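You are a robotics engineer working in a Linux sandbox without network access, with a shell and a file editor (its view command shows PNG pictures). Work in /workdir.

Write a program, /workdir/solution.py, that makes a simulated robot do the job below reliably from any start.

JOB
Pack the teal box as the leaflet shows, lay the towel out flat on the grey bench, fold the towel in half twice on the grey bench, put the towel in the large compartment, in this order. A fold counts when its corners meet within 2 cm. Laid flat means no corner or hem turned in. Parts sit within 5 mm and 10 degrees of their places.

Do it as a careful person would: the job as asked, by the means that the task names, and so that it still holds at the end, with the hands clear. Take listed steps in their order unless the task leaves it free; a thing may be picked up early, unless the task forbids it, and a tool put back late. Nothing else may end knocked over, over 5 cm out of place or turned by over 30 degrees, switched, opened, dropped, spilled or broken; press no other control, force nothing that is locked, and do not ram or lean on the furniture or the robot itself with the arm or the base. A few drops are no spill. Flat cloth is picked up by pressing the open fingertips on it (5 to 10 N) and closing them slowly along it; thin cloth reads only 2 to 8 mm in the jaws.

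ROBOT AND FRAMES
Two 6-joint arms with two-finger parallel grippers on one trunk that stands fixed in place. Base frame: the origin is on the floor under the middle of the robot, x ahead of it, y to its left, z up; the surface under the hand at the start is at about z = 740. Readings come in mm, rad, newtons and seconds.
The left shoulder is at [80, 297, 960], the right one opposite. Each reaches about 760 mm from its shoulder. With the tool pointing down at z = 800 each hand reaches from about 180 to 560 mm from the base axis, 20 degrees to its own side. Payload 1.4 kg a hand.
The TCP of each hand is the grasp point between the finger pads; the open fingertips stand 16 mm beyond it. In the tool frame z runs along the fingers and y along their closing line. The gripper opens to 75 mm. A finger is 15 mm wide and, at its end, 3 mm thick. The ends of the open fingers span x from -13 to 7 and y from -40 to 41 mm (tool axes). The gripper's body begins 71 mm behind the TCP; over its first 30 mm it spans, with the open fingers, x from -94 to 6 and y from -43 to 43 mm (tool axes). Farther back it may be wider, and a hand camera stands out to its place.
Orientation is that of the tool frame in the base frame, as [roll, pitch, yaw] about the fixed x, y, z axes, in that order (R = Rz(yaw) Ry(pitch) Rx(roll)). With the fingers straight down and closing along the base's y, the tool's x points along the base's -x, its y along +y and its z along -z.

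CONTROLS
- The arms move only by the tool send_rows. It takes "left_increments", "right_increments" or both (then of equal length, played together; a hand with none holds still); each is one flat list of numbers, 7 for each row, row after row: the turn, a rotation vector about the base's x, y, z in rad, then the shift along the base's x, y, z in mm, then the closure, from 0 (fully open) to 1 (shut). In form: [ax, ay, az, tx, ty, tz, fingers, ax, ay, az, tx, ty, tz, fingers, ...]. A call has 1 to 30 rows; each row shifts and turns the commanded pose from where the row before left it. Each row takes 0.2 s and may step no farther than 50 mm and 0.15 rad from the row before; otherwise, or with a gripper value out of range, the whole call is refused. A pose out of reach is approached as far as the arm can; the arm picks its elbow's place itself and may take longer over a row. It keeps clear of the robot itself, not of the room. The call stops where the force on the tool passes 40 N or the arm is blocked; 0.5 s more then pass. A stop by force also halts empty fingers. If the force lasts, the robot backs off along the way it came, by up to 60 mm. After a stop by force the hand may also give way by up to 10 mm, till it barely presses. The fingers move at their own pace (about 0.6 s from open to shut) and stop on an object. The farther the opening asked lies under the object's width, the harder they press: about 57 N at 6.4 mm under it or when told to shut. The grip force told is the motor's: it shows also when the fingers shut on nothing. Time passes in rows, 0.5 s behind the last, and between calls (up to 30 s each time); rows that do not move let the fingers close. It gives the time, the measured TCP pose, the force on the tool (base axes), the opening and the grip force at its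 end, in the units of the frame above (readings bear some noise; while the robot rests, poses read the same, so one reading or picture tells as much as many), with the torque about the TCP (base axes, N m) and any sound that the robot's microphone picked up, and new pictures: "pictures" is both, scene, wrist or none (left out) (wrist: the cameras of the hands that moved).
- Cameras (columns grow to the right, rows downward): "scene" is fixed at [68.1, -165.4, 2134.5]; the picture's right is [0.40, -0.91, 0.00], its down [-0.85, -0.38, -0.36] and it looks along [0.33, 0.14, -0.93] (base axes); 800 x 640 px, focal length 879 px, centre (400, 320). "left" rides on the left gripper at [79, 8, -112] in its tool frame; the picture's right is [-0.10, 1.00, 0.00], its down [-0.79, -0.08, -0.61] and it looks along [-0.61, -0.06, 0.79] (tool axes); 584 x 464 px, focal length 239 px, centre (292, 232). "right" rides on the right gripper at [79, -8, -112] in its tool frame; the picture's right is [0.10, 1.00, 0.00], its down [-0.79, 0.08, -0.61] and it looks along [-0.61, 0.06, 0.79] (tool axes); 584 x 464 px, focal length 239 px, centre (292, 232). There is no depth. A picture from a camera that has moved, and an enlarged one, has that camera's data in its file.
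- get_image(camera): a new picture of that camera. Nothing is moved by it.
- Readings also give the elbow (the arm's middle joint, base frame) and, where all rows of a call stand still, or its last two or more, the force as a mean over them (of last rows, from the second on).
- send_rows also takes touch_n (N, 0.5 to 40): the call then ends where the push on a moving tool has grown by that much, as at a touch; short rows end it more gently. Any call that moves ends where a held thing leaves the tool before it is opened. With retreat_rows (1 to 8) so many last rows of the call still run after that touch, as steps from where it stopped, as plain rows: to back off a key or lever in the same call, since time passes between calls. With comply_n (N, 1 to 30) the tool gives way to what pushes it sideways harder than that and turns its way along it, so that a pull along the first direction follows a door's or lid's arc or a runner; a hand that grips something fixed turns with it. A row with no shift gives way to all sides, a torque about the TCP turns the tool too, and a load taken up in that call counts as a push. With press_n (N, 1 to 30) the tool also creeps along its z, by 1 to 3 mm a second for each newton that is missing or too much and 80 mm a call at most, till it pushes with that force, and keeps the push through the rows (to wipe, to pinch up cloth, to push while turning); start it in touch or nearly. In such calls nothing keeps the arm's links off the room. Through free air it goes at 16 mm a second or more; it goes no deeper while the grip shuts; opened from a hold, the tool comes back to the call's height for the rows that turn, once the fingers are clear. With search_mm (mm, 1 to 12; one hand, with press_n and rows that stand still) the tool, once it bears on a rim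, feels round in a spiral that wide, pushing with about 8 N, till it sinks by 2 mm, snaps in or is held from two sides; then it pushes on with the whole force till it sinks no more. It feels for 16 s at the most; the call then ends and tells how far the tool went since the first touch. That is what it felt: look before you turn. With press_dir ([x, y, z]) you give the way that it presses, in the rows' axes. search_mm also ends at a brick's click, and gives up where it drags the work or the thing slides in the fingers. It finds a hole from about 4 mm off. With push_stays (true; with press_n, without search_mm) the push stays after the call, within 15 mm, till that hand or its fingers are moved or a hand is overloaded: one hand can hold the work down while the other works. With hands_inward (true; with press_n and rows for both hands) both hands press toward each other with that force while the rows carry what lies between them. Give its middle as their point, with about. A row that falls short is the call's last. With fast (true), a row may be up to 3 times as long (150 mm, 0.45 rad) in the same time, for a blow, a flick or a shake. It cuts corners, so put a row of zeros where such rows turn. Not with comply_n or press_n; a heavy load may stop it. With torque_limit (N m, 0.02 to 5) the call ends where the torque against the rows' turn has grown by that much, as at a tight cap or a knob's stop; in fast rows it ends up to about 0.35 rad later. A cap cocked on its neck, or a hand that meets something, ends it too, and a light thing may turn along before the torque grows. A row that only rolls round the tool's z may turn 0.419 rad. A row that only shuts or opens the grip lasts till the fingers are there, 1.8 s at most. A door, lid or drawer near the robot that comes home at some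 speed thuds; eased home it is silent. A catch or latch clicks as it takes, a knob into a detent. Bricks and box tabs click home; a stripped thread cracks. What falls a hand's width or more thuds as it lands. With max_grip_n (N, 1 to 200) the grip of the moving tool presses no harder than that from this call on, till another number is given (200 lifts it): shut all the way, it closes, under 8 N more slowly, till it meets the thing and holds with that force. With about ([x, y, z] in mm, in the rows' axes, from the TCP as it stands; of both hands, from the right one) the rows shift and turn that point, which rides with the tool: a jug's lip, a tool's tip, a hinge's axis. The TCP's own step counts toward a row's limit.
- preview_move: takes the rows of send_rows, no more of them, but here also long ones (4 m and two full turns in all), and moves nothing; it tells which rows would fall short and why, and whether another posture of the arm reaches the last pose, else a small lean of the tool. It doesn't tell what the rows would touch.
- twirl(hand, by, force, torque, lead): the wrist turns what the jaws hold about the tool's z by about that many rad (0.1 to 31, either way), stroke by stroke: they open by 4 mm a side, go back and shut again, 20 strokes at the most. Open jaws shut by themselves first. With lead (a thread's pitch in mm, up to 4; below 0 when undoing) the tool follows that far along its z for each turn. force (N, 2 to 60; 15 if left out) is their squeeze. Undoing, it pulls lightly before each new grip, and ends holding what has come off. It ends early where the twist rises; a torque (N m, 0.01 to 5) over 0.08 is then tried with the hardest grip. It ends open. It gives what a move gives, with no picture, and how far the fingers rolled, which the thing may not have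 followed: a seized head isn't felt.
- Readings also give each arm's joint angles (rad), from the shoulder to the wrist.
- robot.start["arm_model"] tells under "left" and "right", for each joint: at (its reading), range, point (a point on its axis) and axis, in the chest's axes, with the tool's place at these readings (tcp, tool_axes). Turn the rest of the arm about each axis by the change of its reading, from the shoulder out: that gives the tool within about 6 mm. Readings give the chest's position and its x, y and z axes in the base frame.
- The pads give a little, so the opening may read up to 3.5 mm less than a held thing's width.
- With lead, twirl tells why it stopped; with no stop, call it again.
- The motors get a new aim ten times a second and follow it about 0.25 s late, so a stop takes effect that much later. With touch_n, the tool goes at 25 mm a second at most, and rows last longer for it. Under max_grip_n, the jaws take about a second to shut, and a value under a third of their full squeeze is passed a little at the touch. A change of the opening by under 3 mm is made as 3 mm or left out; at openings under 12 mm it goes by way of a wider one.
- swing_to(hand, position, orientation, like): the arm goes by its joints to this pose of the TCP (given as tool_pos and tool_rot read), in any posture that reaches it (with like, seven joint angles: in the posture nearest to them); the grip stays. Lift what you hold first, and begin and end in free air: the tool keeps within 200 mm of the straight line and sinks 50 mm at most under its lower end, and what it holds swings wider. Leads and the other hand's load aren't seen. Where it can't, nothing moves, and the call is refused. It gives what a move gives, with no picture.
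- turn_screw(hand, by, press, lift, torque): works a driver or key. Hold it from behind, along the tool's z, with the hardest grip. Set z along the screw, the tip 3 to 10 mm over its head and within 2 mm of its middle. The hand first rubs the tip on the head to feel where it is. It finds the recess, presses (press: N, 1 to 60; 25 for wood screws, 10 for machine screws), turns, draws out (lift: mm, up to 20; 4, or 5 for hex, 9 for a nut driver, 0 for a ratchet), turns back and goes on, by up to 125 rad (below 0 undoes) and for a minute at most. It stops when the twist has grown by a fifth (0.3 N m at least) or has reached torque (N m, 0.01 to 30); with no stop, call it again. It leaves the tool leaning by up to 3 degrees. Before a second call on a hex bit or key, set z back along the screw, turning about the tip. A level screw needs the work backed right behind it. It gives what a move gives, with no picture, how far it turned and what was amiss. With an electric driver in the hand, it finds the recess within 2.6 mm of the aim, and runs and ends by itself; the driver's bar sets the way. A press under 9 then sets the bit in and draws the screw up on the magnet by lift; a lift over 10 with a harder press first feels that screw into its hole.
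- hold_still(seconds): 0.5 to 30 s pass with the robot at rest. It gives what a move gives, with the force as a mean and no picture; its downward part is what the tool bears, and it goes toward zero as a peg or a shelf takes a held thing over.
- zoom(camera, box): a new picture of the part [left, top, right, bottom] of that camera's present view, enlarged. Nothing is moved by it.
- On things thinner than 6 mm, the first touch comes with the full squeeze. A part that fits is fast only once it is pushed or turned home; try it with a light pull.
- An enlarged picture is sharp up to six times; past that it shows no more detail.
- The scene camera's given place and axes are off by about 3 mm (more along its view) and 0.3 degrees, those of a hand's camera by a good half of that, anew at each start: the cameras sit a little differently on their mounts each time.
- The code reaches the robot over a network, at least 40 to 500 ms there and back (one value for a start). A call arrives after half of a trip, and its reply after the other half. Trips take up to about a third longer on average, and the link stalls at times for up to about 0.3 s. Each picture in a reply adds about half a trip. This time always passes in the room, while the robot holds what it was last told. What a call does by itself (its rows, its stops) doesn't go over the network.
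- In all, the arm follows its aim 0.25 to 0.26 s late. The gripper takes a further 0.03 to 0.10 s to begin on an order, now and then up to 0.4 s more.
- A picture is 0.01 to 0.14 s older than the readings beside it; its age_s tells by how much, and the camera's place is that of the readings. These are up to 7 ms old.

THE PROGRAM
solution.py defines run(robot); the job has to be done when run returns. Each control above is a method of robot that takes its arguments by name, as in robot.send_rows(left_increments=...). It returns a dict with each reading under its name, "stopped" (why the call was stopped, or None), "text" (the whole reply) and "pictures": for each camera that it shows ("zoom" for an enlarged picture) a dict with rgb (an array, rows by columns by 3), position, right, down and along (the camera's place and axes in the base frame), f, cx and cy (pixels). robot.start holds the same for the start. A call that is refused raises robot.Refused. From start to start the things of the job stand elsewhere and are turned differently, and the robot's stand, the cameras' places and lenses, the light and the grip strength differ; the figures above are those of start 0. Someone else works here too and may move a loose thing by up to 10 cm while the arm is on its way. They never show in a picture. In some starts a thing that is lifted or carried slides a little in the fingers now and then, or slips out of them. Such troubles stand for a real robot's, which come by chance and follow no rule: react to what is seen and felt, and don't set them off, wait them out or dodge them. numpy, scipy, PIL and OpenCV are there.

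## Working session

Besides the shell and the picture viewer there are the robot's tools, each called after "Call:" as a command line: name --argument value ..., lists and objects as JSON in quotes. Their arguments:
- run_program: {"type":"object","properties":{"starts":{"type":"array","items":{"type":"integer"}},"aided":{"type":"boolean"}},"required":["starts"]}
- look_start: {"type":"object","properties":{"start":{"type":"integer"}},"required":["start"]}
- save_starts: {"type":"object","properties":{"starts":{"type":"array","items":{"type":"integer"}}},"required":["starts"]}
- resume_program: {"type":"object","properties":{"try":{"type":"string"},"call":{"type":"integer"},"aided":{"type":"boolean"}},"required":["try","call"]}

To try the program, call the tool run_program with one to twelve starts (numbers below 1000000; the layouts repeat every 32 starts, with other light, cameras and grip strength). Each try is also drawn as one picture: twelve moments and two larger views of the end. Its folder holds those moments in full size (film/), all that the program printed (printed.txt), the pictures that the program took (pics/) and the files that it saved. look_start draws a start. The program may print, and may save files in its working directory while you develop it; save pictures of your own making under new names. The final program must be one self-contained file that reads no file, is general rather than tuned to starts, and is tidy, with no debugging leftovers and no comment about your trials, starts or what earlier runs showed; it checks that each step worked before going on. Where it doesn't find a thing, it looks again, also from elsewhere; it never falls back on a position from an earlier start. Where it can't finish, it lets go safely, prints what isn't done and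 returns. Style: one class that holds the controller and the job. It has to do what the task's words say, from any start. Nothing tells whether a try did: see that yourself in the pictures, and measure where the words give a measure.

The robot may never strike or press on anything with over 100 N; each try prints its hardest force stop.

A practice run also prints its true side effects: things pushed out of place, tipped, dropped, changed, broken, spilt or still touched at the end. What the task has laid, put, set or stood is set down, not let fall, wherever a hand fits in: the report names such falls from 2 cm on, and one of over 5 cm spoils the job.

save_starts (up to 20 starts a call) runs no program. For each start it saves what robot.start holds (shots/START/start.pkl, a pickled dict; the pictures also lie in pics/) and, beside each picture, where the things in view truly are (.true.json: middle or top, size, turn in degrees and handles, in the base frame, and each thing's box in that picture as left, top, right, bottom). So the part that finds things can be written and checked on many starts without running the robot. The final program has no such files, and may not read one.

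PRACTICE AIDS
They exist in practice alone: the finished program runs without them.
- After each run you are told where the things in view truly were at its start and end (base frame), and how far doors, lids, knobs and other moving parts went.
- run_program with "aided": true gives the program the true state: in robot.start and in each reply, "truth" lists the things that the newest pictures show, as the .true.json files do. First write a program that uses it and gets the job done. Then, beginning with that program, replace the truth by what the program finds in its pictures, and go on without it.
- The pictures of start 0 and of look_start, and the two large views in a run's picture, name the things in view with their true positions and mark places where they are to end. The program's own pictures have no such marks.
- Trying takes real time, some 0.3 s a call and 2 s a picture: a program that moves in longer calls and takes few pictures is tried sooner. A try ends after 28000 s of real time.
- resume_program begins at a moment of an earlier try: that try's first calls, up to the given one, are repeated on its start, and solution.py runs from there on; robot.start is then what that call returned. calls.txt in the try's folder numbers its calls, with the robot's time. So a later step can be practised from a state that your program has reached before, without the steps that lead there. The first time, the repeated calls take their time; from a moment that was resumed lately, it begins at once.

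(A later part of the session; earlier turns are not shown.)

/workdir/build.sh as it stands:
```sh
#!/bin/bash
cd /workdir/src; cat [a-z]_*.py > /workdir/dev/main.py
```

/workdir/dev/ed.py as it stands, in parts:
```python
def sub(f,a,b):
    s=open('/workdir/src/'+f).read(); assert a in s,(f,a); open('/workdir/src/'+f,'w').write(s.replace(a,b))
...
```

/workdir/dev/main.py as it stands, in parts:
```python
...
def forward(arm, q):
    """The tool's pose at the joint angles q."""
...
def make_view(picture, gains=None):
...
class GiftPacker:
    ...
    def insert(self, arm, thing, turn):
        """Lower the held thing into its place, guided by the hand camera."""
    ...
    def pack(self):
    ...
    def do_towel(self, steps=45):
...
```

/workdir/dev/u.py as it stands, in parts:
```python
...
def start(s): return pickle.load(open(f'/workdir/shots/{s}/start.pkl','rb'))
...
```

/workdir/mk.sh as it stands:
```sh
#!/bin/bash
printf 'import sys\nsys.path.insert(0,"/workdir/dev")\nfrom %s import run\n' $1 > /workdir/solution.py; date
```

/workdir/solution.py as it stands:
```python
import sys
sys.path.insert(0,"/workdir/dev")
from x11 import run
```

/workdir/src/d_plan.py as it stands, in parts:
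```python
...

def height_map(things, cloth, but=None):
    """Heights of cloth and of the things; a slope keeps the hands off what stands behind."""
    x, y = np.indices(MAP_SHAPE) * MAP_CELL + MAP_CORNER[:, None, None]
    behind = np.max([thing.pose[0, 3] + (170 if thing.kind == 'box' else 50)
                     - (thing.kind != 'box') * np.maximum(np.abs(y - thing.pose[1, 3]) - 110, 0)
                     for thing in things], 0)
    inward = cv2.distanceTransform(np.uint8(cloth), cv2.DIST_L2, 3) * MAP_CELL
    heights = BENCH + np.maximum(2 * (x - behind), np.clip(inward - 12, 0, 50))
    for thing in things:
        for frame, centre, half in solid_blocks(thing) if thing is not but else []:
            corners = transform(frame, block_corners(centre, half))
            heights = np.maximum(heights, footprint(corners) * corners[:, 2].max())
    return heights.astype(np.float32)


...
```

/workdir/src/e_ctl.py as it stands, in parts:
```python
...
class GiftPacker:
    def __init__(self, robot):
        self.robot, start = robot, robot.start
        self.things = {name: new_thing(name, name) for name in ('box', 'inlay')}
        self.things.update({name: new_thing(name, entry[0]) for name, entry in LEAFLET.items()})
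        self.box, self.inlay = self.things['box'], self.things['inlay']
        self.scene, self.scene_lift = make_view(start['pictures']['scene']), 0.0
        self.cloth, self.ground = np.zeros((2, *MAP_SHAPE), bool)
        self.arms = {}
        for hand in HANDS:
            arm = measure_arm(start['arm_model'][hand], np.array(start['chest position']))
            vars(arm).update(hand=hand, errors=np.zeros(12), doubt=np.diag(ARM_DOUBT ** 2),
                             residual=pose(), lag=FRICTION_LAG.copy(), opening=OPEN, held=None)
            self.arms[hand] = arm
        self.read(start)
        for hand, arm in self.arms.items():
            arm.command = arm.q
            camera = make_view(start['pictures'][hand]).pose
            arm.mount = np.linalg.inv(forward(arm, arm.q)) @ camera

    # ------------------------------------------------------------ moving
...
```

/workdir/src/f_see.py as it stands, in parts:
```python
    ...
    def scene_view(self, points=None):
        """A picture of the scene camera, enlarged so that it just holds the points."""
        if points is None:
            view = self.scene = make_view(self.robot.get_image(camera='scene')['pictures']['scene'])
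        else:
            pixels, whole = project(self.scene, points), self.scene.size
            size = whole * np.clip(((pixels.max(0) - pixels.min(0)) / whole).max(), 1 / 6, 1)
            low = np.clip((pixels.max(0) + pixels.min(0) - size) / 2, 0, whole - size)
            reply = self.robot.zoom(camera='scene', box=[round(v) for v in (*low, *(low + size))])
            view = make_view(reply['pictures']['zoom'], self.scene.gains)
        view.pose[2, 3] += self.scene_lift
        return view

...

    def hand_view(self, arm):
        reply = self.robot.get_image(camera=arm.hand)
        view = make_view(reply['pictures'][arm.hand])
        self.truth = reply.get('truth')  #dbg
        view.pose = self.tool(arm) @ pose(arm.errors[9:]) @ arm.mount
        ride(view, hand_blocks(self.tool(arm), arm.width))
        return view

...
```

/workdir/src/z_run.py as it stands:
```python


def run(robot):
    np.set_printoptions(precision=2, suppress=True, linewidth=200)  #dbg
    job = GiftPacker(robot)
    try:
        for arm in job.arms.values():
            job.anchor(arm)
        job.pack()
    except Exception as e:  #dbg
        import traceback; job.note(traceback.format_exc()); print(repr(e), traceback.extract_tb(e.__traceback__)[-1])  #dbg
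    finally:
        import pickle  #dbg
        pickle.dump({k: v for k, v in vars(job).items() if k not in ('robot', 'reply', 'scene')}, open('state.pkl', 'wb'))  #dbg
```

```bash
cd /workdir && cat src/h_towel.py; cat dev/xr.py dev/dry.py dev/om.py dev/ed.py
```

```text
    # ------------------------------------------------------------ handling cloth

    def work_area(self):
        """The free bench beside the box: its near and far limit, the middle y of a lane across it
        and the y at which the towel is folded."""
        x, y = self.box.pose[:2, 3]
        return Record(near=max(x - 175, PLATE_FRONT + 58), far=x + 215,
                      lane=np.clip(0, y - 445, y - 360), fold=min(y - 275, 60))

    def see_towel(self):
        self.park()
        corner, size = np.round(self.box.pose[:2, 3]) - (240, 760), (520, 900)
        view = self.scene_view(rectangle(*(corner + np.divide(size, 2)), *np.subtract(size, 80), BENCH))
        shape = towel_shape(view, corner, size)
        if shape is None:
            view = self.scene_view()  #dbg
            shape = towel_shape(self.scene_view(), MAP_CORNER, (800, 1500))
        self.sketch(view, shape)  #dbg
        if shape is None:
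            raise Setback('the towel is not in sight')
        return shape

    def sketch(self, view=None, shape=None, tag=''):  #dbg
        import os, pickle; os.makedirs('ov', exist_ok=True)  #dbg
        corner, size = np.round(self.box.pose[:2, 3]) - (240, 660), (500, 780)  #dbg
        view = view or self.scene_view(rectangle(*(corner + np.divide(size, 2)), *size, BENCH))  #dbg
        im = np.uint8(np.clip(top_view(view, view.image, corner, size, 1.0, 743)[::-1, ::-1, ::-1] * 1.35, 0, 255)).copy()  #dbg
        px = lambda p: (int(size[1] - 1 - p[1] + corner[1]), int(size[0] - 1 - p[0] + corner[0]))  #dbg
        T = next((t for t in self.truth or [] if t['name'] == 'towel'), None)  #dbg
        if shape: cv2.polylines(im, [np.int32([px(c) for c in shape.corners])], True, (255, 255, 0), 1); tag = f'{shape.share:.2f} {shape.size.round()} D{shape.span:.0f}'; self.note('SHAPE', tag, [round(s.miss) for s in sides_of(shape)], round(apex_of(shape)[1]))  #dbg
        for i, c in enumerate(T['own_corners'] if T else []):  #dbg
            u = px(cast(view, project(view, np.array(c)), 743)); cv2.circle(im, u, 3, (0, 255, 0), -1); cv2.putText(im, str(i), u, 0, .7, (0, 255, 0), 2)  #dbg
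        if T: self.note('TOWEL', np.int32(T['own_corners']).tolist(), T['lies_open'], T['top_z'])  #dbg
        cv2.putText(im, f"{self.reply['t']:.0f} {tag}", (3, 34), 0, 1.2, (0, 255, 255), 3); cv2.imwrite(f"ov/{self.reply['t']:06.1f}t.jpg", im)  #dbg
        if shape: pickle.dump({k: v for k, v in vars(self).items() if k not in ('robot', 'reply', 'scene')}, open(f"st_{self.reply['t']:.0f}.pkl", 'wb'))  #dbg

    def hand_pose(self, arm, tip, yaw=None, freedom=0, lean=0.0, upright=45):
        """A pose in reach and clear of the box, with the fingertips at tip.

        Its heading is within freedom degrees of yaw, and the fingers lean to the left by lean.
        """
        tip = np.array(tip, float)
        yaw = heading(tip - arm.base) if yaw is None else yaw
        most = np.interp(tip[2], (BENCH + 10, BENCH + 90), (55, 100))
        turns, tilts = np.array(list(itertools.product(range(-freedom, freedom + 1, 10),
                                                       np.arange(-20, most, 5)))).T
        tools = np.array([level_pose(*tip, yaw + turn * DEG) @ pose(turn=rotation((lean, 0, 0)))
                          @ tool_pose((0, 0, 0), 0, tilt * DEG) @ pose(-TIP)
                          for turn, tilt in zip(turns, tilts)])
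        q = joints_for(arm, tools)
        room = slack(arm, q) / DEG
        points = hand_points(50) @ tools[:, :3, :3].transpose(0, 2, 1) + tools[:, None, :3, 3]
        heights = heights_at(self.obstacles, points)
        heights[points[..., 0] < PLATE_FRONT + 15] = PLATE_TOP + 10
        touching = ((heights > BENCH + 10) & (points[..., 2] < heights + 8)).any(1)
        cost = ((turns / 30) ** 2 + (tilts / upright) ** 2 + 2 * (q[:, 4] - np.pi / 2) ** 2
                + (q[:, 5] / 2) ** 2 + np.maximum(12 - room, 0) ** 2 / 12 + 15 * touching
                + 100 * (room < 2))
        if cost.min() > 100:
            raise Setback(f'the {arm.hand} hand does not reach the towel there')
        return tools[cost.argmin()]

    def tip(self, arm):
        return transform(self.tool(arm), TIP)

    def carry(self, ways, step=20.0):
        """Take the hands that hold cloth through their lists of poses, in step with each other."""
        paths = {hand: [] for hand in ways}
        tips = [np.array([self.tool(self.arms[hand]), *way]) @ pose(TIP) for hand, way in ways.items()]
        for legs in zip(*(zip(way, way[1:]) for way in tips)):
            count = max(len(line(start, end, step)) for start, end in legs)
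            for hand, (start, end) in zip(ways, legs):
                paths[hand] += [nudged(start, gap(end, start) * (i + 1) / count) @ pose(-TIP)
                                for i in range(count)]
        self.move(paths)
        self.note('carried', *[np.r_[self.tip(self.arms[h]), self.tip(self.arms[h]) - transform(w[-1], TIP), self.arms[h].width].round(1) for h, w in ways.items()])  #dbg
        if any(self.arms[hand].width < THINNEST for hand in ways):
            raise Setback('the towel slipped out of the fingers')

    def corner_seen(self, arm, guess, outward, thickness=LAYER):
        """Where the hand camera sees the corner near guess that sticks out in these directions.

        One direction gives the very tip; two give the point where the two edges meet.
        """
        outward, corner = np.array(outward), np.round(guess) - 60
        view = self.hand_view(arm, arm.gains)
        points = np.argwhere(towel_mask(view, corner, (121, 121), thickness)) + corner
        points = points[np.linalg.norm(points - guess, axis=1) < 60]
        found = points[(points @ outward.sum(0)).argsort()[-4:]].mean(0) if len(points) > 80 else None
        im = cv2.resize(np.uint8(np.clip(view.image[:, :, ::-1] * 1.3, 0, 255)), None, fx=1, fy=1)  #dbg
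        for p, c in ((guess, (255, 255, 0)), (guess if found is None else found, (0, 255, 255))): cv2.circle(im, tuple(np.int32(project(view, np.r_[p, 743]).clip(-999, 999))), 4, c, 2)  #dbg
        cv2.imwrite(f"ov/{self.reply['t']:06.1f}{arm.hand[0]}h.jpg", im[::-1, ::-1])  #dbg
        if found is None or np.linalg.norm(found - guess) > 50:
            raise Setback('the towel is not where it was')
        if len(outward) == 2:
            near = points[np.linalg.norm(points - found, axis=1) < 25]
            found = np.percentile(near @ outward.T, 99, axis=0) @ outward
        self.note('corner', arm.hand, found, found - guess)  #dbg
        return found

    def press(self, hands, openings):
        """Press the fingertips down while the fingers go through these openings."""
        rows = [value for opening in openings for value in (0, 0, 0, 0, 0, 0, 1 - opening / OPEN)]
        self.read(self.robot.send_rows(**{hand + '_increments': rows for hand in hands},
                                       press_n=PINCH_FORCE, press_dir=[0, 0, -1], max_grip_n=200))
        self.note('press', *[np.r_[self.tip(self.arms[h]), self.arms[h].width, self.reply[h + '_ft_force'][2]].round(1) for h in hands], self.reply['stopped'])  #dbg

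    def pinch(self, tools, thickness=LAYER):
        """Press the open fingers on the cloth and shut them; returns where they first touched."""
        arms = [self.arms[hand] for hand in tools]
        for arm in arms:
            above = shifted(tools[arm.hand], UP * (thickness + 6))
            self.approach(arm, above, 3.0, TIP, tries=2)
            if np.linalg.norm(gap(above, self.tool(arm))[3:5]) > 10:
                raise Setback(f'the {arm.hand} hand does not get to the towel')
        for _ in range(3):
            self.press(tools, [arms[0].opening] * 8)
            if min(self.reply[hand + '_ft_force'][2] for hand in tools) > 0.7 * PINCH_FORCE:
                break
        touches = [self.tip(arm)[:2] for arm in arms]
        self.press(tools, [*np.linspace(arms[0].opening, 0, 8)[1:], 0])
        for arm in arms:
            arm.opening = 0.0
            self.anchor(arm)
        if min(arm.width for arm in arms) < THINNEST:
            self.misses += 1
            raise Setback('the fingers did not catch the towel')
        return touches

    def take_corners(self, grips, opening):
        """Pinch the towel at corners. A grip has the corner, its outward directions, the shift
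        from it to the fingertips, the heading and how far that may be missed."""
        tools = {}
        for hand, (corner, _, shift, yaw, freedom) in grips.items():
            arm = self.arms[hand]
            radial = heading(corner - arm.base[:2])
            arm.opening = opening
            tools[hand] = self.hand_pose(arm, (*(corner + shift), BENCH + 3),
                                         radial + wrap(2 * (yaw - radial)) / 2, freedom)
        self.travel({hand: shifted(tool, UP * 55) for hand, tool in tools.items()})
        for hand, (corner, outward, *_) in grips.items():
            seen = self.corner_seen(self.arms[hand], corner, outward)
            tools[hand] = shifted(tools[hand], np.r_[seen - corner, 0])
        self.pinch(tools)

    def take_tips(self, tips):
        """Pinch the top layer at these tips, given by hand; after a miss, scoop up all layers."""
        self.take_corners({hand: (tip.point, [-tip.inward], 26 * tip.inward, heading(tip.inward), 90)
                           for hand, tip in tips.items()}, (44.0, 64.0)[self.misses % 2])

    def take_hem(self, side):
        """Pinch both ends of a hem, closing along it; returns the span that draws it taut."""
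        along = unit(side.ends[0] - side.ends[1])
        self.take_corners({hand: (end, [-side.inward, sign * along], 4 * side.inward - 15 * sign * along,
                                  heading(side.inward), 0)
                           for (hand, sign), end in zip(SIDES.items(), side.ends)}, 46.0)
        return np.linalg.norm(np.subtract(*map(self.tip, self.arms.values()))) + 24

    def hem_way(self, span, y, places, turns=(0, 0), freedom=0):
        """Poses for both hands that hold a hem across the bench at these places (x, z)."""
        return {hand: [self.hand_pose(self.arms[hand], (x, y + sign * span / 2, z), turn,
                                      max(freedom, 10 * (z > BENCH + 200))) for x, z in places]
                for (hand, sign), turn in zip(SIDES.items(), turns)}

    def lift_hem(self, span, y, x, turns=(0, 0), freedom=0):
        """Lift what both hands hold until it hangs free, above the place (x, y)."""
        start = np.mean([self.tip(arm)[0] for arm in self.arms.values()])
        way = self.hem_way(span, y, [((start + x) / 2, BENCH + 220), (x, BENCH + 320)], turns, freedom)
        self.carry({hand: [shifted(self.tool(self.arms[hand]), UP * 45), *way[hand]] for hand in way}, 25)

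    def hem_turns(self):
        """The hands' headings once the line between them is turned to run across the bench."""
        turn = heading(np.subtract(*map(self.tip, self.arms.values()))) - np.pi / 2
        return [wrap(heading(-self.tool(arm)[:, 0]) - turn) for arm in self.arms.values()]

    def release(self, hands, opening=36.0):
        self.set_fingers({hand: opening for hand in hands}, 2)
        tools = {hand: self.tool(self.arms[hand]) for hand in hands}
        self.move({hand: line(tool, shifted(tool, lift_of(tool)), 12) for hand, tool in tools.items()})

    def drop_towel(self):
        """Free the hands; what they still hold is first lowered to the bench."""
        area = self.work_area()
        holding = [arm for arm in self.arms.values() if arm.opening == 0 and arm.width > THINNEST
                   and self.tip(arm)[2] > BENCH + 45]
        with contextlib.suppress(Setback):
            ways = {}
            for arm in holding:
                x, y, z = self.tip(arm)
                x, y = np.clip((x, y), (area.near + 80, area.lane - 190), (area.far - 130, area.lane + 190))
                if len(holding) == 1 and z > BENCH + 160:
                    y = area.lane
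                ways[arm.hand] = [self.hand_pose(arm, (x, y, height), None, 90)
                                  for height in (z, BENCH + 30)]
            if ways:
                self.carry(ways)
        with contextlib.suppress(Setback):
            self.release([hand for hand, arm in self.arms.items() if arm.opening == 0] or HANDS, 50.0)

    # ------------------------------------------------------------ laying out and folding

    def draw_out(self, shape):
        """Hang the towel from one tip and draw it across the bench: its far end is a corner."""
        area = self.work_area()
        away = shape.centre if self.last_grip is None else self.last_grip
        tip = tip_at(shape, shape.outline[np.linalg.norm(shape.outline - away, axis=1).argmax()])
        hand = 'left' if tip.point[1] > 0 else 'right'
        arm, sign, x = self.arms[hand], SIDES[hand], area.near + 140
        self.last_grip = None
        self.take_tips({hand: tip})
        here = self.tip(arm)
        places = [(*here[:2], BENCH + 110), (*(here[:2] + shape.centre) / 2, BENCH + 300)]
        places += [(x, area.lane + sign * y, BENCH + z)
                   for y, z in ((-130, 450), (-160, 400), (85, 95), (215, 10))]
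        way = [self.hand_pose(arm, place, None, 20) for place in places]
        self.carry({hand: way[:3]}, 28)
        self.carry({hand: way[3:]}, 25)
        self.last_grip = self.tip(arm)[:2]
        self.release([hand])

    def take_pair(self, shape, points):
        points = sorted(points, key=lambda point: -point[1])
        self.take_tips({hand: tip_at(shape, point) for hand, point in zip(HANDS, points)})

    def lay_triangle(self, shape):
        """Stretch the towel between two opposite corners and lay it down folded along that line."""
        area = self.work_area()
        self.take_pair(shape, shape.ends)
        turns, x, span = self.hem_turns(), area.near + 50, 378
        self.lift_hem(span, area.lane, x + 20, turns, 60)
        self.carry(self.hem_way(span, area.lane, [(x, BENCH + 230), (x + 135, BENCH + 90),
                                                  (x + 235, BENCH + 12)], turns, 60))
        self.release(HANDS)

    def lay_open(self, span, inward, freedom):
        """Lift the towel by the hem that is held and lay it down, drawing it over the bench."""
        area, turns = self.work_area(), self.hem_turns()
        across = np.subtract(*map(self.tip, self.arms.values()))[:2]
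        if left_of(inward) @ across > 0:
            start, end = min(area.near + 300, area.far - 70), area.near + 12
        else:
            start, end = max(area.near + 10, PLATE_FRONT + 110), area.near + 312
        self.lift_hem(span, area.fold, start, turns, freedom)
        places = [(end + share * (start - end), BENCH + z) for share, z in (
            (1, 270), (0.74, 210), (0.38, 95), (0.16, 38), (0.05, 20), (0, 11))]
        self.carry(self.hem_way(span, area.fold, places, turns, freedom), 16)
        self.release(HANDS)

    def spread_out(self, shape):
        """Take the towel one step nearer to lying flat."""
        apex, height = apex_of(shape)
        tries = self.tries
        if shape.share > 0.68 and tries['open'] < 4:
            wanted = (1, -1)[tries['open'] % 3 == 1]
            side = min(sides_of(shape), key=lambda side: side.miss + abs(side.length - TOWEL) / 2
                       - 14 * wanted * side.inward[0] - 8 * abs(side.inward[0]))
            tries['open'] += 1
            if side.miss < 22 and abs(side.inward[0]) > 0.8:
                self.lay_open(self.take_hem(side), side.inward, 0)
            else:
                self.take_pair(shape, side.ends)
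                self.lay_open(264, side.inward, 40)
        elif shape.span > 380 and height > 170 and tries['triangle'] < 2:
            end = sorted(shape.ends, key=lambda point: -point[1])[tries['triangle']]
            inward = left_of(unit(end - apex))
            tries['triangle'] += 1
            self.take_pair(shape, [end, apex])
            self.lay_open(264, inward * np.sign(inward @ (shape.centre - apex)), 40)
        elif shape.span > 380 and tries['diagonal'] < 2:
            tries['diagonal'] += 1
            self.lay_triangle(shape)
        else:
            tries.clear()
            self.draw_out(shape)

    def fold_once(self, shape):
        """Lay the far half down away from the robot, and bring the held hem back over it."""
        area = self.work_area()
        span = self.take_hem(max(sides_of(shape), key=lambda side: side.inward[0]))
        x, y = max(area.near - 60, PLATE_FRONT + 55), area.fold
        self.lift_hem(span, y, x + 20)
        self.carry(self.hem_way(span, y, [(x, BENCH + 280), (x + 115, BENCH + 237), (x + 215, BENCH + 175),
                                          (x + 300, BENCH + 90), (x + 235, BENCH + 95),
                                          (x + 180, BENCH + 74)]), 15)
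        corners = [self.corner_seen(self.arms[hand], np.array([x + 110, y + sign * TOWEL / 2]),
                                    [(-1, 0), (0, sign)]) for hand, sign in SIDES.items()]
        middle, along = np.mean(corners, 0), unit(corners[0] - corners[1])
        inward = -left_of(along)
        if abs(np.linalg.norm(corners[0] - corners[1]) - TOWEL) > 25:
            raise Setback('the lower half of the towel does not lie flat')
        self.carry({hand: [self.hand_pose(self.arms[hand], (*(
            middle + sign * along * (span / 2 - 5) + ahead * inward), BENCH + z), heading(inward))
            for ahead, z in ((45, 52), (8, 38), (4, 20))] for hand, sign in SIDES.items()}, 6)
        self.release(HANDS, 30.0)

    def take_edge(self, arm, side, layers, opening):
        """Pinch all layers in the middle of a side, with the outer finger on the bench.

        Returns where the inner finger came down: along the side from its near end, and inward.
        """
        near, far = sorted(side.ends, key=lambda end: end[0])
        along, thickness = unit(far - near), layers * LAYER
        arm.opening = opening
        self.travel({arm.hand: self.hand_pose(arm, (*(near + 40 * along), BENCH + 75), heading(along), 40)})
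        corner = self.corner_seen(arm, near, [-along, -side.inward], thickness)
        spot = corner + (side.length / 2 - 3) * along + (opening / 2 - 12) * side.inward
        lean = np.sign(left_of(along) @ side.inward) * (4 + 1.5 * layers) * DEG
        tool = self.hand_pose(arm, (*spot, BENCH + 3), heading(along), 0, lean, 25)
        self.glide(arm, shifted(tool, UP * 50))
        touch = self.pinch({arm.hand: tool}, thickness + 4)[0] - corner
        return touch @ along, touch @ side.inward + opening / 2

    def fold_twice(self, shape):
        """Turn the right end of the folded towel over onto its left end."""
        arm = self.arms['left']
        ends = sorted(sides_of(shape), key=lambda side: side.length)[:2]
        right, left = sorted(ends, key=lambda side: -side.inward[1])
        inward, along = right.inward, -left_of(right.inward)
        aside, depth = self.take_edge(arm, right, 2, 48.0)
        self.note('material', aside, depth)  #dbg
        start, corner = self.tip(arm)[:2], min(left.ends, key=lambda end: end[0])
        offset = aside * along - (depth - 2) * inward

        def arc(places):
            return {arm.hand: [self.hand_pose(arm, (*(start + share * (corner + offset - start)), BENCH + z),
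                                              heading(along), 0, lean * DEG, 12) for share, z, lean in places]}

        self.carry(arc([(0.07, 32, 0), (0.3, 75, -7), (0.5, 90, -15), (0.78, 75, -22)]), 12)
        corner = self.corner_seen(arm, corner, [-along, inward], 2 * LAYER)
        self.carry(arc([(0.92, 55, -25), (1, 38, -25)]), 8)
        self.sketch(tag='z2')  #dbg
        self.release([arm.hand], 40.0)

    def stow(self, shape):
        """Carry the folded towel by its open side and draw it into the large compartment."""
        arm = self.arms['left']
        side = min(sides_of(shape), key=lambda side: side.inward[1])
        aside, depth = self.take_edge(arm, side, 4, 62.0)
        self.note('material', aside, depth)  #dbg
        self.csnap(arm)  #dbg
        here, yaw = self.tip(arm), heading(self.box.pose[:, 0])
        way = [self.hand_pose(arm, here + (*(ahead * side.inward), z), heading(left_of(side.inward)))
               for ahead, z in ((5, 35), (50, 130), (70, 195))]
        way += [self.hand_pose(arm, transform(self.box.pose, (LARGE_X + aside - side.length / 2, y, z)), yaw)
                for y, z in ((-45, 200), (-45, 150), (-5, 100), (35, 52), (52, 26))]
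        self.carry({arm.hand: way[:4]})
        self.sketch(tag='hang'); self.csnap(arm)  #dbg
        self.carry({arm.hand: way[4:]}, 8)
        self.csnap(arm)  #dbg
        self.release([arm.hand], 44.0)

    def csnap(self, arm):  #dbg
        cv2.imwrite(f"ov/{self.reply['t']:06.1f}{arm.hand[0]}z.jpg", cv2.convertScaleAbs(self.robot.get_image(camera=arm.hand)['pictures'][arm.hand]['rgb'][::-1, ::-1, ::-1], alpha=1.3))  #dbg

    def towel_step(self, shape):
        """Take the step that is due by the looks of the towel; returns whether none is left."""
        local = transform(np.linalg.inv(self.box.pose), np.c_[shape.centre[None], BENCH])[0]
        if np.abs(local[:2] - (LARGE_X, 0)).max() < 60:
            self.note('STOWED')  #dbg
            return True
        if is_folded(shape, 0):
            self.folds = 0
        elif self.folds is not None and self.folds < 2 and is_folded(shape, self.folds + 1):
            self.folds += 1
        elif self.folds is not None and not is_folded(shape, self.folds):
            self.folds = None
        self.note('STEP', self.folds, dict(self.tries))  #dbg
        if self.folds is None:
            self.spread_out(shape)
        else:
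            self.tries.clear()
            (self.fold_once, self.fold_twice, self.stow)[self.folds](shape)
        return False

    def do_towel(self, steps=45):
        self.obstacles = grown(height_map(self.known(), np.zeros(MAP_SHAPE), slope=60), 8)
        for _ in range(steps):
            try:
                if self.towel_step(self.see_towel()):
                    return
            except Setback as setback:
                print(setback)
                self.note('SETBACK', setback)  #dbg
                self.drop_towel()
        raise Setback('the towel is not folded and in the box')
"""resume harness: reads /workdir/dev/xr.txt: state path, steps, folds"""
from main import *
import pickle, os, traceback, glob
np.set_printoptions(precision=1, suppress=True, linewidth=200)
def run(robot):
    cfg={}; exec(open('/workdir/dev/xr.txt').read(),cfg)
    s=GiftPacker.__new__(GiftPacker)
    vars(s).update(scene_lift=0.0,folds=None,last_grip=None,tries=collections.Counter(),misses=0)
    vars(s).update(pickle.load(open(glob.glob('/workdir/runs/'+cfg['state'])[0],'rb'))); s.robot=robot; s.read(robot.start); s.scene_view(); os.makedirs('ov',exist_ok=True)
    for a in s.arms.values():
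        if not getattr(a,'gains',None) is not None: a.gains=s.hand_view(a).gains
    try:
        if 'pre' in cfg: cfg['pre'](s)
        s.do_towel(cfg['steps'])
    except Setback: s.see_towel()
    except Exception as e: print(repr(e),traceback.extract_tb(e.__traceback__)[-1]); s.note(traceback.format_exc())
"""kinematics-only dry run of the towel steps over the layouts"""
import sys,pickle; sys.path.insert(0,'/workdir/dev')
from main import *
np.set_printoptions(precision=0, suppress=True, linewidth=200)
class D(GiftPacker):
    def tool(s,arm): return arm.T
    def move(s,paths,rest=1,**o):
        for h,p in paths.items():
            a=s.arms[h]; q=joints_for(a,np.array(p)); sl=slack(a,q).min()/DEG; s.worst=min(s.worst,sl); a.T=p[-1]
            s.tilt=max(s.tilt,max(np.arccos(-t[2,2])/DEG*(t[2,3]<790) for t in p))
    def travel(s,t): s.move({h:[x] for h,x in t.items()})
    def approach(s,arm,t,*a,**k): s.move({arm.hand:[t]})
    def press(s,hands,ops):
        for h in hands: a=s.arms[h]; a.T=shifted(a.T,UP*(743-s.tip(a)[2])); a.width=5
    def anchor(s,a): pass
    def set_fingers(s,*a,**k): pass
    def corner_seen(s,arm,g,*a): return g
    def note(s,*a): pass
    def sketch(s,*a,**k): pass
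    def csnap(s,*a): pass
def shape(poly):
    m=np.zeros((900,1500),np.uint8); c=np.array([0,-750]); cv2.fillPoly(m,[np.int32((np.array(poly)-c)[:,::-1])],1)
    import main; old=main.towel_mask; main.towel_mask=lambda *a:m>0; sh=main.towel_shape(None,c,m.shape); main.towel_mask=old; return sh
st=pickle.load(open('/workdir/runs/025_start0/st_795.pkl','rb'))
for bx,by in ((490,280),(490,480),(440,380),(390,280),(390,480),(340,380),(340,430)):
    s=D.__new__(D); vars(s).update(st); s.reply={'left_ft_force':[0,0,9],'right_ft_force':[0,0,9]}; s.misses=0; s.last_grip=None
    s.relocate(s.box,level_pose(bx,by,740,0)); s.obstacles=grown(height_map(s.known(),np.zeros(MAP_SHAPE),slope=60),8); A=s.work_area(); n,y,l=A.near,A.fold,A.lane
    R=lambda x0,x1,y0,y1:[(x0,y0),(x1,y0),(x1,y1),(x0,y1)]; x=max(n-60,212)+110; o=[]
    for name,poly,fn,tr in (('dragR',[(bx,-40),(bx+60,-60),(bx-100,-170)],s.spread_out,{}),('dragL',[(n+140,l+170),(n+100,l-190),(n+180,l-190)],s.spread_out,{}),
        ('diag',[(n+140,l+210),(n+80,l),(n+140,l-210),(n+200,l)],s.spread_out,{}),('tri',[(n+290,l+210),(n+60,l),(n+290,l-210)],s.spread_out,{}),('tri2',[(n+290,l+210),(n+60,l),(n+290,l-210)],s.spread_out,{'triangle':1}),
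        ('open',R(n+10,n+280,y-150,y+150),s.spread_out,{}),('openfar',R(n+30,n+310,y-150,y+150),s.spread_out,{'open':1}),('openside',R(n+10,n+310,y-150,y+100),s.spread_out,{}),
        ('f1',R(n+10,n+310,y-150,y+150),s.fold_once,{}),('f2',R(x,x+150,y-150,y+150),s.fold_twice,{}),('stow',R(x,x+150,y,y+151),s.stow,{})):
        for a in s.arms.values(): a.errors=np.zeros(12); a.T=tool_pose((300,a.base[1],950),0)
        s.tries=collections.Counter(tr); s.worst=99; s.tilt=0; s.last_grip=None
        try: fn(shape(poly)); o.append(f'{name} {s.worst:.0f}/{s.tilt:.0f}')
        except Setback as e: o.append(f'{name} FAIL {e}')
    print(bx,by,' | '.join(o))
"""om.py run cols width [t0 t1 [suffix regex]] -> t.jpg of ov/*.jpg"""
import sys,glob,cv2,numpy as np,os,re
a=sys.argv; d=sorted(glob.glob('/workdir/runs/'+a[1]+'*'))[-1]; cols,w=int(a[2]),int(a[3])
fs=sorted(glob.glob(d+'/ov/*.jpg')); t0,t1=(float(a[4]),float(a[5])) if len(a)>5 else (0,1e9); pat=a[6] if len(a)>6 else '[a-z]'
fs=[f for f in fs if t0<=float(re.match(r'\d+\.?\d*',os.path.basename(f))[0])<=t1 and re.search(pat+r'\.jpg',f)]
ims=[cv2.resize(cv2.imread(f),(w,int(w*.68)),interpolation=cv2.INTER_AREA) for f in fs]
while len(ims)%cols: ims.append(ims[0]*0)
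cv2.imwrite('/workdir/dev/t.jpg',np.vstack([np.hstack(ims[i:i+cols]) for i in range(0,len(ims),cols)]),[1,88]); print(d,len(fs))
def sub(f,a,b):
    s=open('/workdir/src/'+f).read(); assert a in s,(f,a); open('/workdir/src/'+f,'w').write(s.replace(a,b))
def between(f,a,b,new):
    s=open('/workdir/src/'+f).read(); i=s.index(a); j=s.index(b,i) if b else len(s); open('/workdir/src/'+f,'w').write(s[:i]+new+s[j:])
```

```bash
cd /workdir && cat > /tmp/e.py <<'EOF'
import sys; sys.path.insert(0,'/workdir/dev')
from ed import *
open('/workdir/src/a_head.py','a').write('''
# The towel: its side, one layer's thickness, the least it reads in the jaws, the push to pinch it.
TOWEL, LAYER, THINNEST, PINCH_FORCE = 300.0, 6.0, 1.5, 7.0
# Flat, folded once and twice: least and most size, and how far a corner may be from square.
FOLDED_SIZES = [((287, 287), (315, 315), 14), ((138, 288), (165, 316), 18),
                ((135, 135), (172, 172), 24)]
''')
sub('d_plan.py','def height_map(things, cloth, but=None):','def height_map(things, cloth, but=None, slope=0):')
sub('d_plan.py','2 * (x - behind), np.clip','2 * (x - behind - slope), np.clip')
sub('e_ctl.py','''            camera = make_view(start['pictures'][hand]).pose
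            arm.mount = np.linalg.inv(forward(arm, arm.q)) @ camera
''','''            view = make_view(start['pictures'][hand])
            arm.mount, arm.gains = np.linalg.inv(forward(arm, arm.q)) @ view.pose, view.gains
        self.obstacles, self.folds, self.last_grip = None, None, None
        self.tries, self.misses = collections.Counter(), 0
        self.truth = None  #dbg
''')
sub('f_see.py','''    def hand_view(self, arm):
        reply = self.robot.get_image(camera=arm.hand)
        view = make_view(reply['pictures'][arm.hand])''','''    def hand_view(self, arm, gains=None):
        reply = self.robot.get_image(camera=arm.hand)
        view = make_view(reply['pictures'][arm.hand], gains)''')
sub('f_see.py','''            view = make_view(reply['pictures']['zoom'], self.scene.gains)
''','''            view = make_view(reply['pictures']['zoom'], self.scene.gains)
            self.truth = reply.get('truth')  #dbg
''')
sub('z_run.py','''        job.pack()
''','''        job.pack()
        job.do_towel()
''')
EOF
python /tmp/e.py && ./build.sh && time python dev/dry.py
```

```text
Traceback (most recent call last):
  File "/workdir/dev/dry.py", line 35, in <module>
    try: fn(shape(poly)); o.append(f'{name} {s.worst:.0f}/{s.tilt:.0f}')
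         ~~^^^^^^^^^^^^^
  File "/workdir/dev/main.py", line 1779, in spread_out
    apex, height = apex_of(shape)
                   ~~~~~~~^^^^^^^
  File "/workdir/dev/main.py", line 728, in apex_of
    heights = np.abs((shape.outline - shape.ends[0]) @ left_of(unit(shape.ends[1] - shape.ends[0])))
                      ^^^^^^^^^^^^^
AttributeError: 'NoneType' object has no attribute 'outline'

real	0m0.222s
user	0m0.221s
sys	0m0.073s
```

```bash
cd /workdir && sed -i 's/(bx,-40),(bx+60,-60),(bx-100,-170)/(bx-40,0),(bx+80,-60),(bx-100,-190)/' dev/dry.py && time python dev/dry.py
```

```text
490 280 dragR 11/0 | dragL 10/3 | diag 9/35 | tri 10/35 | tri2 FAIL the right hand does not reach the towel there | open 11/0 | openfar 10/35 | openside FAIL the left hand does not reach the towel there | f1 12/0 | f2 9/45 | stow 13/5
490 480 dragR 12/1 | dragL 11/1 | diag 8/30 | tri -11/30 | tri2 6/30 | open 11/0 | openfar 11/40 | openside FAIL the left hand does not reach the towel there | f1 11/0 | f2 9/31 | stow 10/5
440 380 dragR 12/0 | dragL 11/0 | diag 9/15 | tri FAIL the left hand does not reach the towel there | tri2 FAIL the right hand does not reach the towel there | open 11/0 | openfar 9/25 | openside FAIL the left hand does not reach the towel there | f1 11/0 | f2 9/21 | stow 13/5
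390 280 dragR 11/0 | dragL 10/0 | diag 9/5 | tri FAIL the left hand does not reach the towel there | tri2 FAIL the right hand does not reach the towel there | open 11/15 | openfar 9/10 | openside FAIL the left hand does not reach the towel there | f1 11/15 | f2 9/41 | stow 15/5
390 480 dragR 12/0 | dragL 10/0 | diag 10/5 | tri FAIL the left hand does not reach the towel there | tri2 FAIL the right hand does not reach the towel there | open 12/15 | openfar 9/15 | openside FAIL the left hand does not reach the towel there | f1 11/15 | f2 9/21 | stow 15/5
340 380 dragR 11/0 | dragL 11/0 | diag 11/0 | tri FAIL the left hand does not reach the towel there | tri2 FAIL the right hand does not reach the towel there | open 11/15 | openfar 9/15 | openside FAIL the left hand does not reach the towel there | f1 11/15 | f2 9/21 | stow 15/5
340 430 dragR 11/0 | dragL 11/0 | diag 11/0 | tri FAIL the left hand does not reach the towel there | tri2 FAIL the right hand does not reach the towel there | open 11/15 | openfar 9/15 | openside FAIL the left hand does not reach the towel there | f1 11/15 | f2 9/21 | stow 15/5/workdir/dev/dry.py:10: RuntimeWarning: invalid value encountered in arccos
  s.tilt=max(s.tilt,max(np.arccos(-t[2,2])/DEG*(t[2,3]<790) for t in p))

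real	0m5.896s
user	0m5.921s
sys	0m0.060s
```

```bash
cd /workdir && sed -i 's/self.lay_open(264, side.inward, 40)/self.lay_open(264, side.inward, 90)/; s/(shape.centre - apex)), 40)/(shape.centre - apex)), 90)/' src/h_towel.py && sed -i 's/FAIL {e}/FAIL {str(e)[4:9]} {[f.name for f in __import__("traceback").extract_tb(e.__traceback__)][2:4]}/' dev/dry.py && ./build.sh && python dev/dry.py 2>/dev/null
cat > dev/xr.txt <<'EOF'
state='025_start0/st_795.pkl'; steps=4
EOF
./mk.sh xr
```

```text
490 280 dragR 11/0 | dragL 10/3 | diag 9/35 | tri 10/35 | tri2 -8/25 | open 11/0 | openfar 10/35 | openside FAIL left  ['lay_open', 'lift_hem'] | f1 12/0 | f2 9/45 | stow 13/5
490 480 dragR 12/1 | dragL 11/1 | diag 8/30 | tri -8/30 | tri2 9/30 | open 11/0 | openfar 11/40 | openside -61/40 | f1 11/0 | f2 9/31 | stow 10/5
440 380 dragR 12/0 | dragL 11/0 | diag 9/15 | tri -3/10 | tri2 -10/16 | open 11/0 | openfar 9/25 | openside -58/30 | f1 11/0 | f2 9/21 | stow 13/5
390 280 dragR 11/0 | dragL 10/0 | diag 9/5 | tri -1/15 | tri2 0/20 | open 11/15 | openfar 9/10 | openside FAIL left  ['lay_open', 'lift_hem'] | f1 11/15 | f2 9/41 | stow 15/5
390 480 dragR 12/0 | dragL 10/0 | diag 10/5 | tri 2/10 | tri2 -14/20 | open 12/15 | openfar 9/15 | openside FAIL left  ['lay_open', 'lift_hem'] | f1 11/15 | f2 9/21 | stow 15/5
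340 380 dragR 11/0 | dragL 11/0 | diag 11/0 | tri -5/10 | tri2 -6/20 | open 11/15 | openfar 9/15 | openside FAIL left  ['lay_open', 'lift_hem'] | f1 11/15 | f2 9/21 | stow 15/5
340 430 dragR 11/0 | dragL 11/0 | diag 11/0 | tri -5/10 | tri2 -6/20 | open 11/15 | openfar 9/15 | openside FAIL left  ['lay_open', 'lift_hem'] | f1 11/15 | f2 9/21 | stow 15/5
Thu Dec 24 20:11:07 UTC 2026
```

Call:
resume_program --try "025_start0" --call 390 --aided true

```text
start 0: the program ran to its end; ended at 934 s after 57 calls; force stops 0; side effects: none; picture: runs/034_start0/film.png
truly, at the start (base frame, mm): foam inlay middle [635.0, 134.0, 750.0], turned 85.0 degrees; orange lotion bottle middle [376.0, 214.0, 772.0], turned 136.0 degrees; blue lotion bottle middle [534.0, 235.0, 772.0], turned -24.0 degrees; green lotion bottle middle [272.0, 22.0, 772.0], turned -104.0 degrees; red lotion bottle middle [483.0, 174.0, 772.0], turned 137.0 degrees; purple wrapped soap middle [333.0, 145.0, 762.0], turned 62.0 degrees; pink wrapped soap middle [491.0, 114.0, 762.0], turned 138.0 degrees; cream wrapped soap middle [290.0, 210.0, 762.0], turned 22.0 degrees; towel middle [428.0, -43.0, 762.0], its own corners [[413.0, 33.0, 766.0], [473.0, -33.0, 743.0], [455.0, 34.0, 743.0], [333.0, -156.0, 744.0]], 27% lying open; grey bench top [595.0, -230.0, 740.0], turned -90.0 degrees; large compartment top [392.0, 380.0, 744.0], turned -90.0 degrees; teal box middle [440.0, 380.0, 758.0], turned -90.0 degrees; pink sample box middle [445.0, 605.0, 748.0], turned 0.0 degrees; white mailer right inner wall middle [310.0, 621.0, 741.0], turned to 0.0 degrees (shut 90.0, open 0.0)
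truly, at the end (base frame, mm): foam inlay middle [538.0, 378.0, 754.0], turned -90.0 degrees; orange lotion bottle middle [559.0, 448.0, 776.0], turned 106.0 degrees; blue lotion bottle middle [560.0, 403.0, 776.0], turned -8.0 degrees; green lotion bottle middle [558.0, 354.0, 776.0], turned 15.0 degrees; red lotion bottle middle [558.0, 308.0, 776.0], turned -177.0 degrees; purple wrapped soap middle [516.0, 441.0, 766.0], turned 90.0 degrees; pink wrapped soap middle [517.0, 378.0, 766.0], turned 90.0 degrees; cream wrapped soap middle [516.0, 315.0, 766.0], turned 90.0 degrees; towel middle [377.0, 399.0, 761.0], its own corners [[334.0, 477.0, 748.0], [318.0, 460.0, 771.0], [320.0, 468.0, 758.0], [325.0, 469.0, 753.0]], 24% lying open; grey bench top [595.0, -230.0, 740.0], turned -90.0 degrees; large compartment top [390.0, 379.0, 744.0], turned -90.0 degrees; white mailer right inner wall middle [310.0, 621.0, 741.0], turned to 0.0 degrees (shut 90.0, open 0.0); white mailer right wall top middle [310.0, 655.0, 741.0], turned to 0.0 degrees (shut 90.0, open 0.0); white mailer right outer wall middle [310.0, 690.0, 741.0], turned to -0.0 degrees (shut 90.0, open 0.0); white mailer right back ear middle [396.0, 700.0, 741.0], turned to 0.0 degrees (shut 90.0, open 0.0); pink sample box middle [445.0, 605.0, 748.0], turned 0.0 degrees
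truly, parts that move: white mailer right inner wall turns from 90 (shut) to 0 (open) degrees: 0 at the start, 0 to 0 on the way, 0 at the end; white mailer right front ear turns from 90 (shut) to 0 (open) degrees: -0 at the start, -0 to -0 on the way, -0 at the end; white mailer right wall top turns from 90 (shut) to 0 (open) degrees: 0 at the start, 0 to 0 on the way, 0 at the end; white mailer right outer wall turns from 90 (shut) to 0 (open) degrees: -0 at the start, -0 to -0 on the way, -0 at the end; white mailer front wall turns from 90 (shut) to 0 (open) degrees: 0 at the start, 0 to 0 on the way, 0 at the end; white mailer right back ear turns from 90 (shut) to 0 (open) degrees: 0 at the start, 0 to 0 on the way, 0 at the end
```

```bash
cd /workdir && cat runs/034_start0/log.txt | cut -c1-200; cat runs/034_start0/printed.txt; python dev/om.py 034 4 440
```

```text
796 SHAPE 0.93 [292. 297.] D405 [7, 7, 9, 9] 202
796 TOWEL [[558, 124, 743], [557, -173, 747], [272, -164, 744], [277, 124, 748]] 0.97 751.0
796 STEP 0 {}
803 corner left [274.1 118.2] [ 2.2 -1.5]
803 corner right [ 266.9 -173.7] [-1.   3.5]
806 approach [1.3 0.4 1. ]
808 approach [-1.9  0.7  0.3]
810 press [276.6 103.1 742.9  45.5   7.9] [ 273.  -159.   742.5   46.2    8.3] None
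823 press [276.   91.3 743.    3.5   9.3] [ 272.4 -147.6  742.9    3.8    7.3] None
829 carried [ 229.7  181.  1063.5   -2.3  -10.     3.5    3.1] [ 230.8  -60.5 1061.8   -1.2   10.4    1.8    3.8]
838 carried [389.8 181.  811.1  -2.2  -9.9  -2.9   3.1] [389.3 -61.1 807.8  -2.7   9.8  -6.2   3.8]
838 corner left [316. 200.] [ -6. -10.]
838 corner right [ 324. -100.] [  2. -10.]
843 carried [322.2 171.8 760.3   1.6  -4.2   0.3   3.5] [331.2 -68.4 762.7   3.9   7.4   2.7   3.8]
852 SHAPE 0.48 [149. 297.] D329 [4, 7, 7, 2] 130
852 TOWEL [[321, 205, 743], [332, -92, 748], [328, -84, 762], [318, 201, 752]] 0.51 765.0
852 STEP 1 {}
860 corner left [ 328.5 -100.1] [ 6.  -1.5]
864 approach [ 0.5 -1.4 -2. ]
866 press [399.4 -85.  746.5  48.3   4.4] None
868 press [399.5 -85.  746.1  48.3   7.6] None
876 press [406.3 -82.9 746.1   7.7   7.4] None
877 material 71.46 36.92
882 carried [387.3 112.8 809.4  -3.2   1.5  -5.6   7. ]
882 corner left [313.7 178.6] [  0.4 -20. ]
885 carried [385.3 145.6 777.6  -0.9  -0.3  -0.4   7. ]
885 TOWEL [[319, 186, 743], [347, 114, 810], [318, 159, 810], [316, 182, 751]] 0.26 810.0
894 SHAPE 0.23 [147. 150.] D206 [0, 7, 7, 3] 107
894 TOWEL [[319, 186, 743], [309, 170, 764], [308, 180, 757], [316, 183, 749]] 0.26 774.0
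894 STEP 2 {}
899 corner left [306.6 178. ] [-1.1  2.2]
902 approach [-0.2 -0.8  0.1]
905 press [380.3 166.3 751.4  61.9   1.8] None
907 press [379.7 166.6 744.6  61.9   7.8] None
910 press [382.  155.6 749.5  11.2  11.5] None
912 material 71.76 48.95
918 carried [382.5 324.7 938.4  -1.4  -3.2  -1.6   8. ]
918 TOWEL [[358, 377, 932], [316, 327, 975], [322, 356, 966], [339, 374, 931]] 0.11 975.0
926 carried [383.9 418.3 769.5  -0.8  -6.5   3.5   8. ]
933 SHAPE 0.21 [149. 153.] D199 [20, 4, 18, 20] 112
933 TOWEL [[334, 477, 748], [318, 460, 771], [320, 468, 758], [325, 469, 753]] 0.24 793.0
933 STOWED
/workdir/runs/034_start0 16
```

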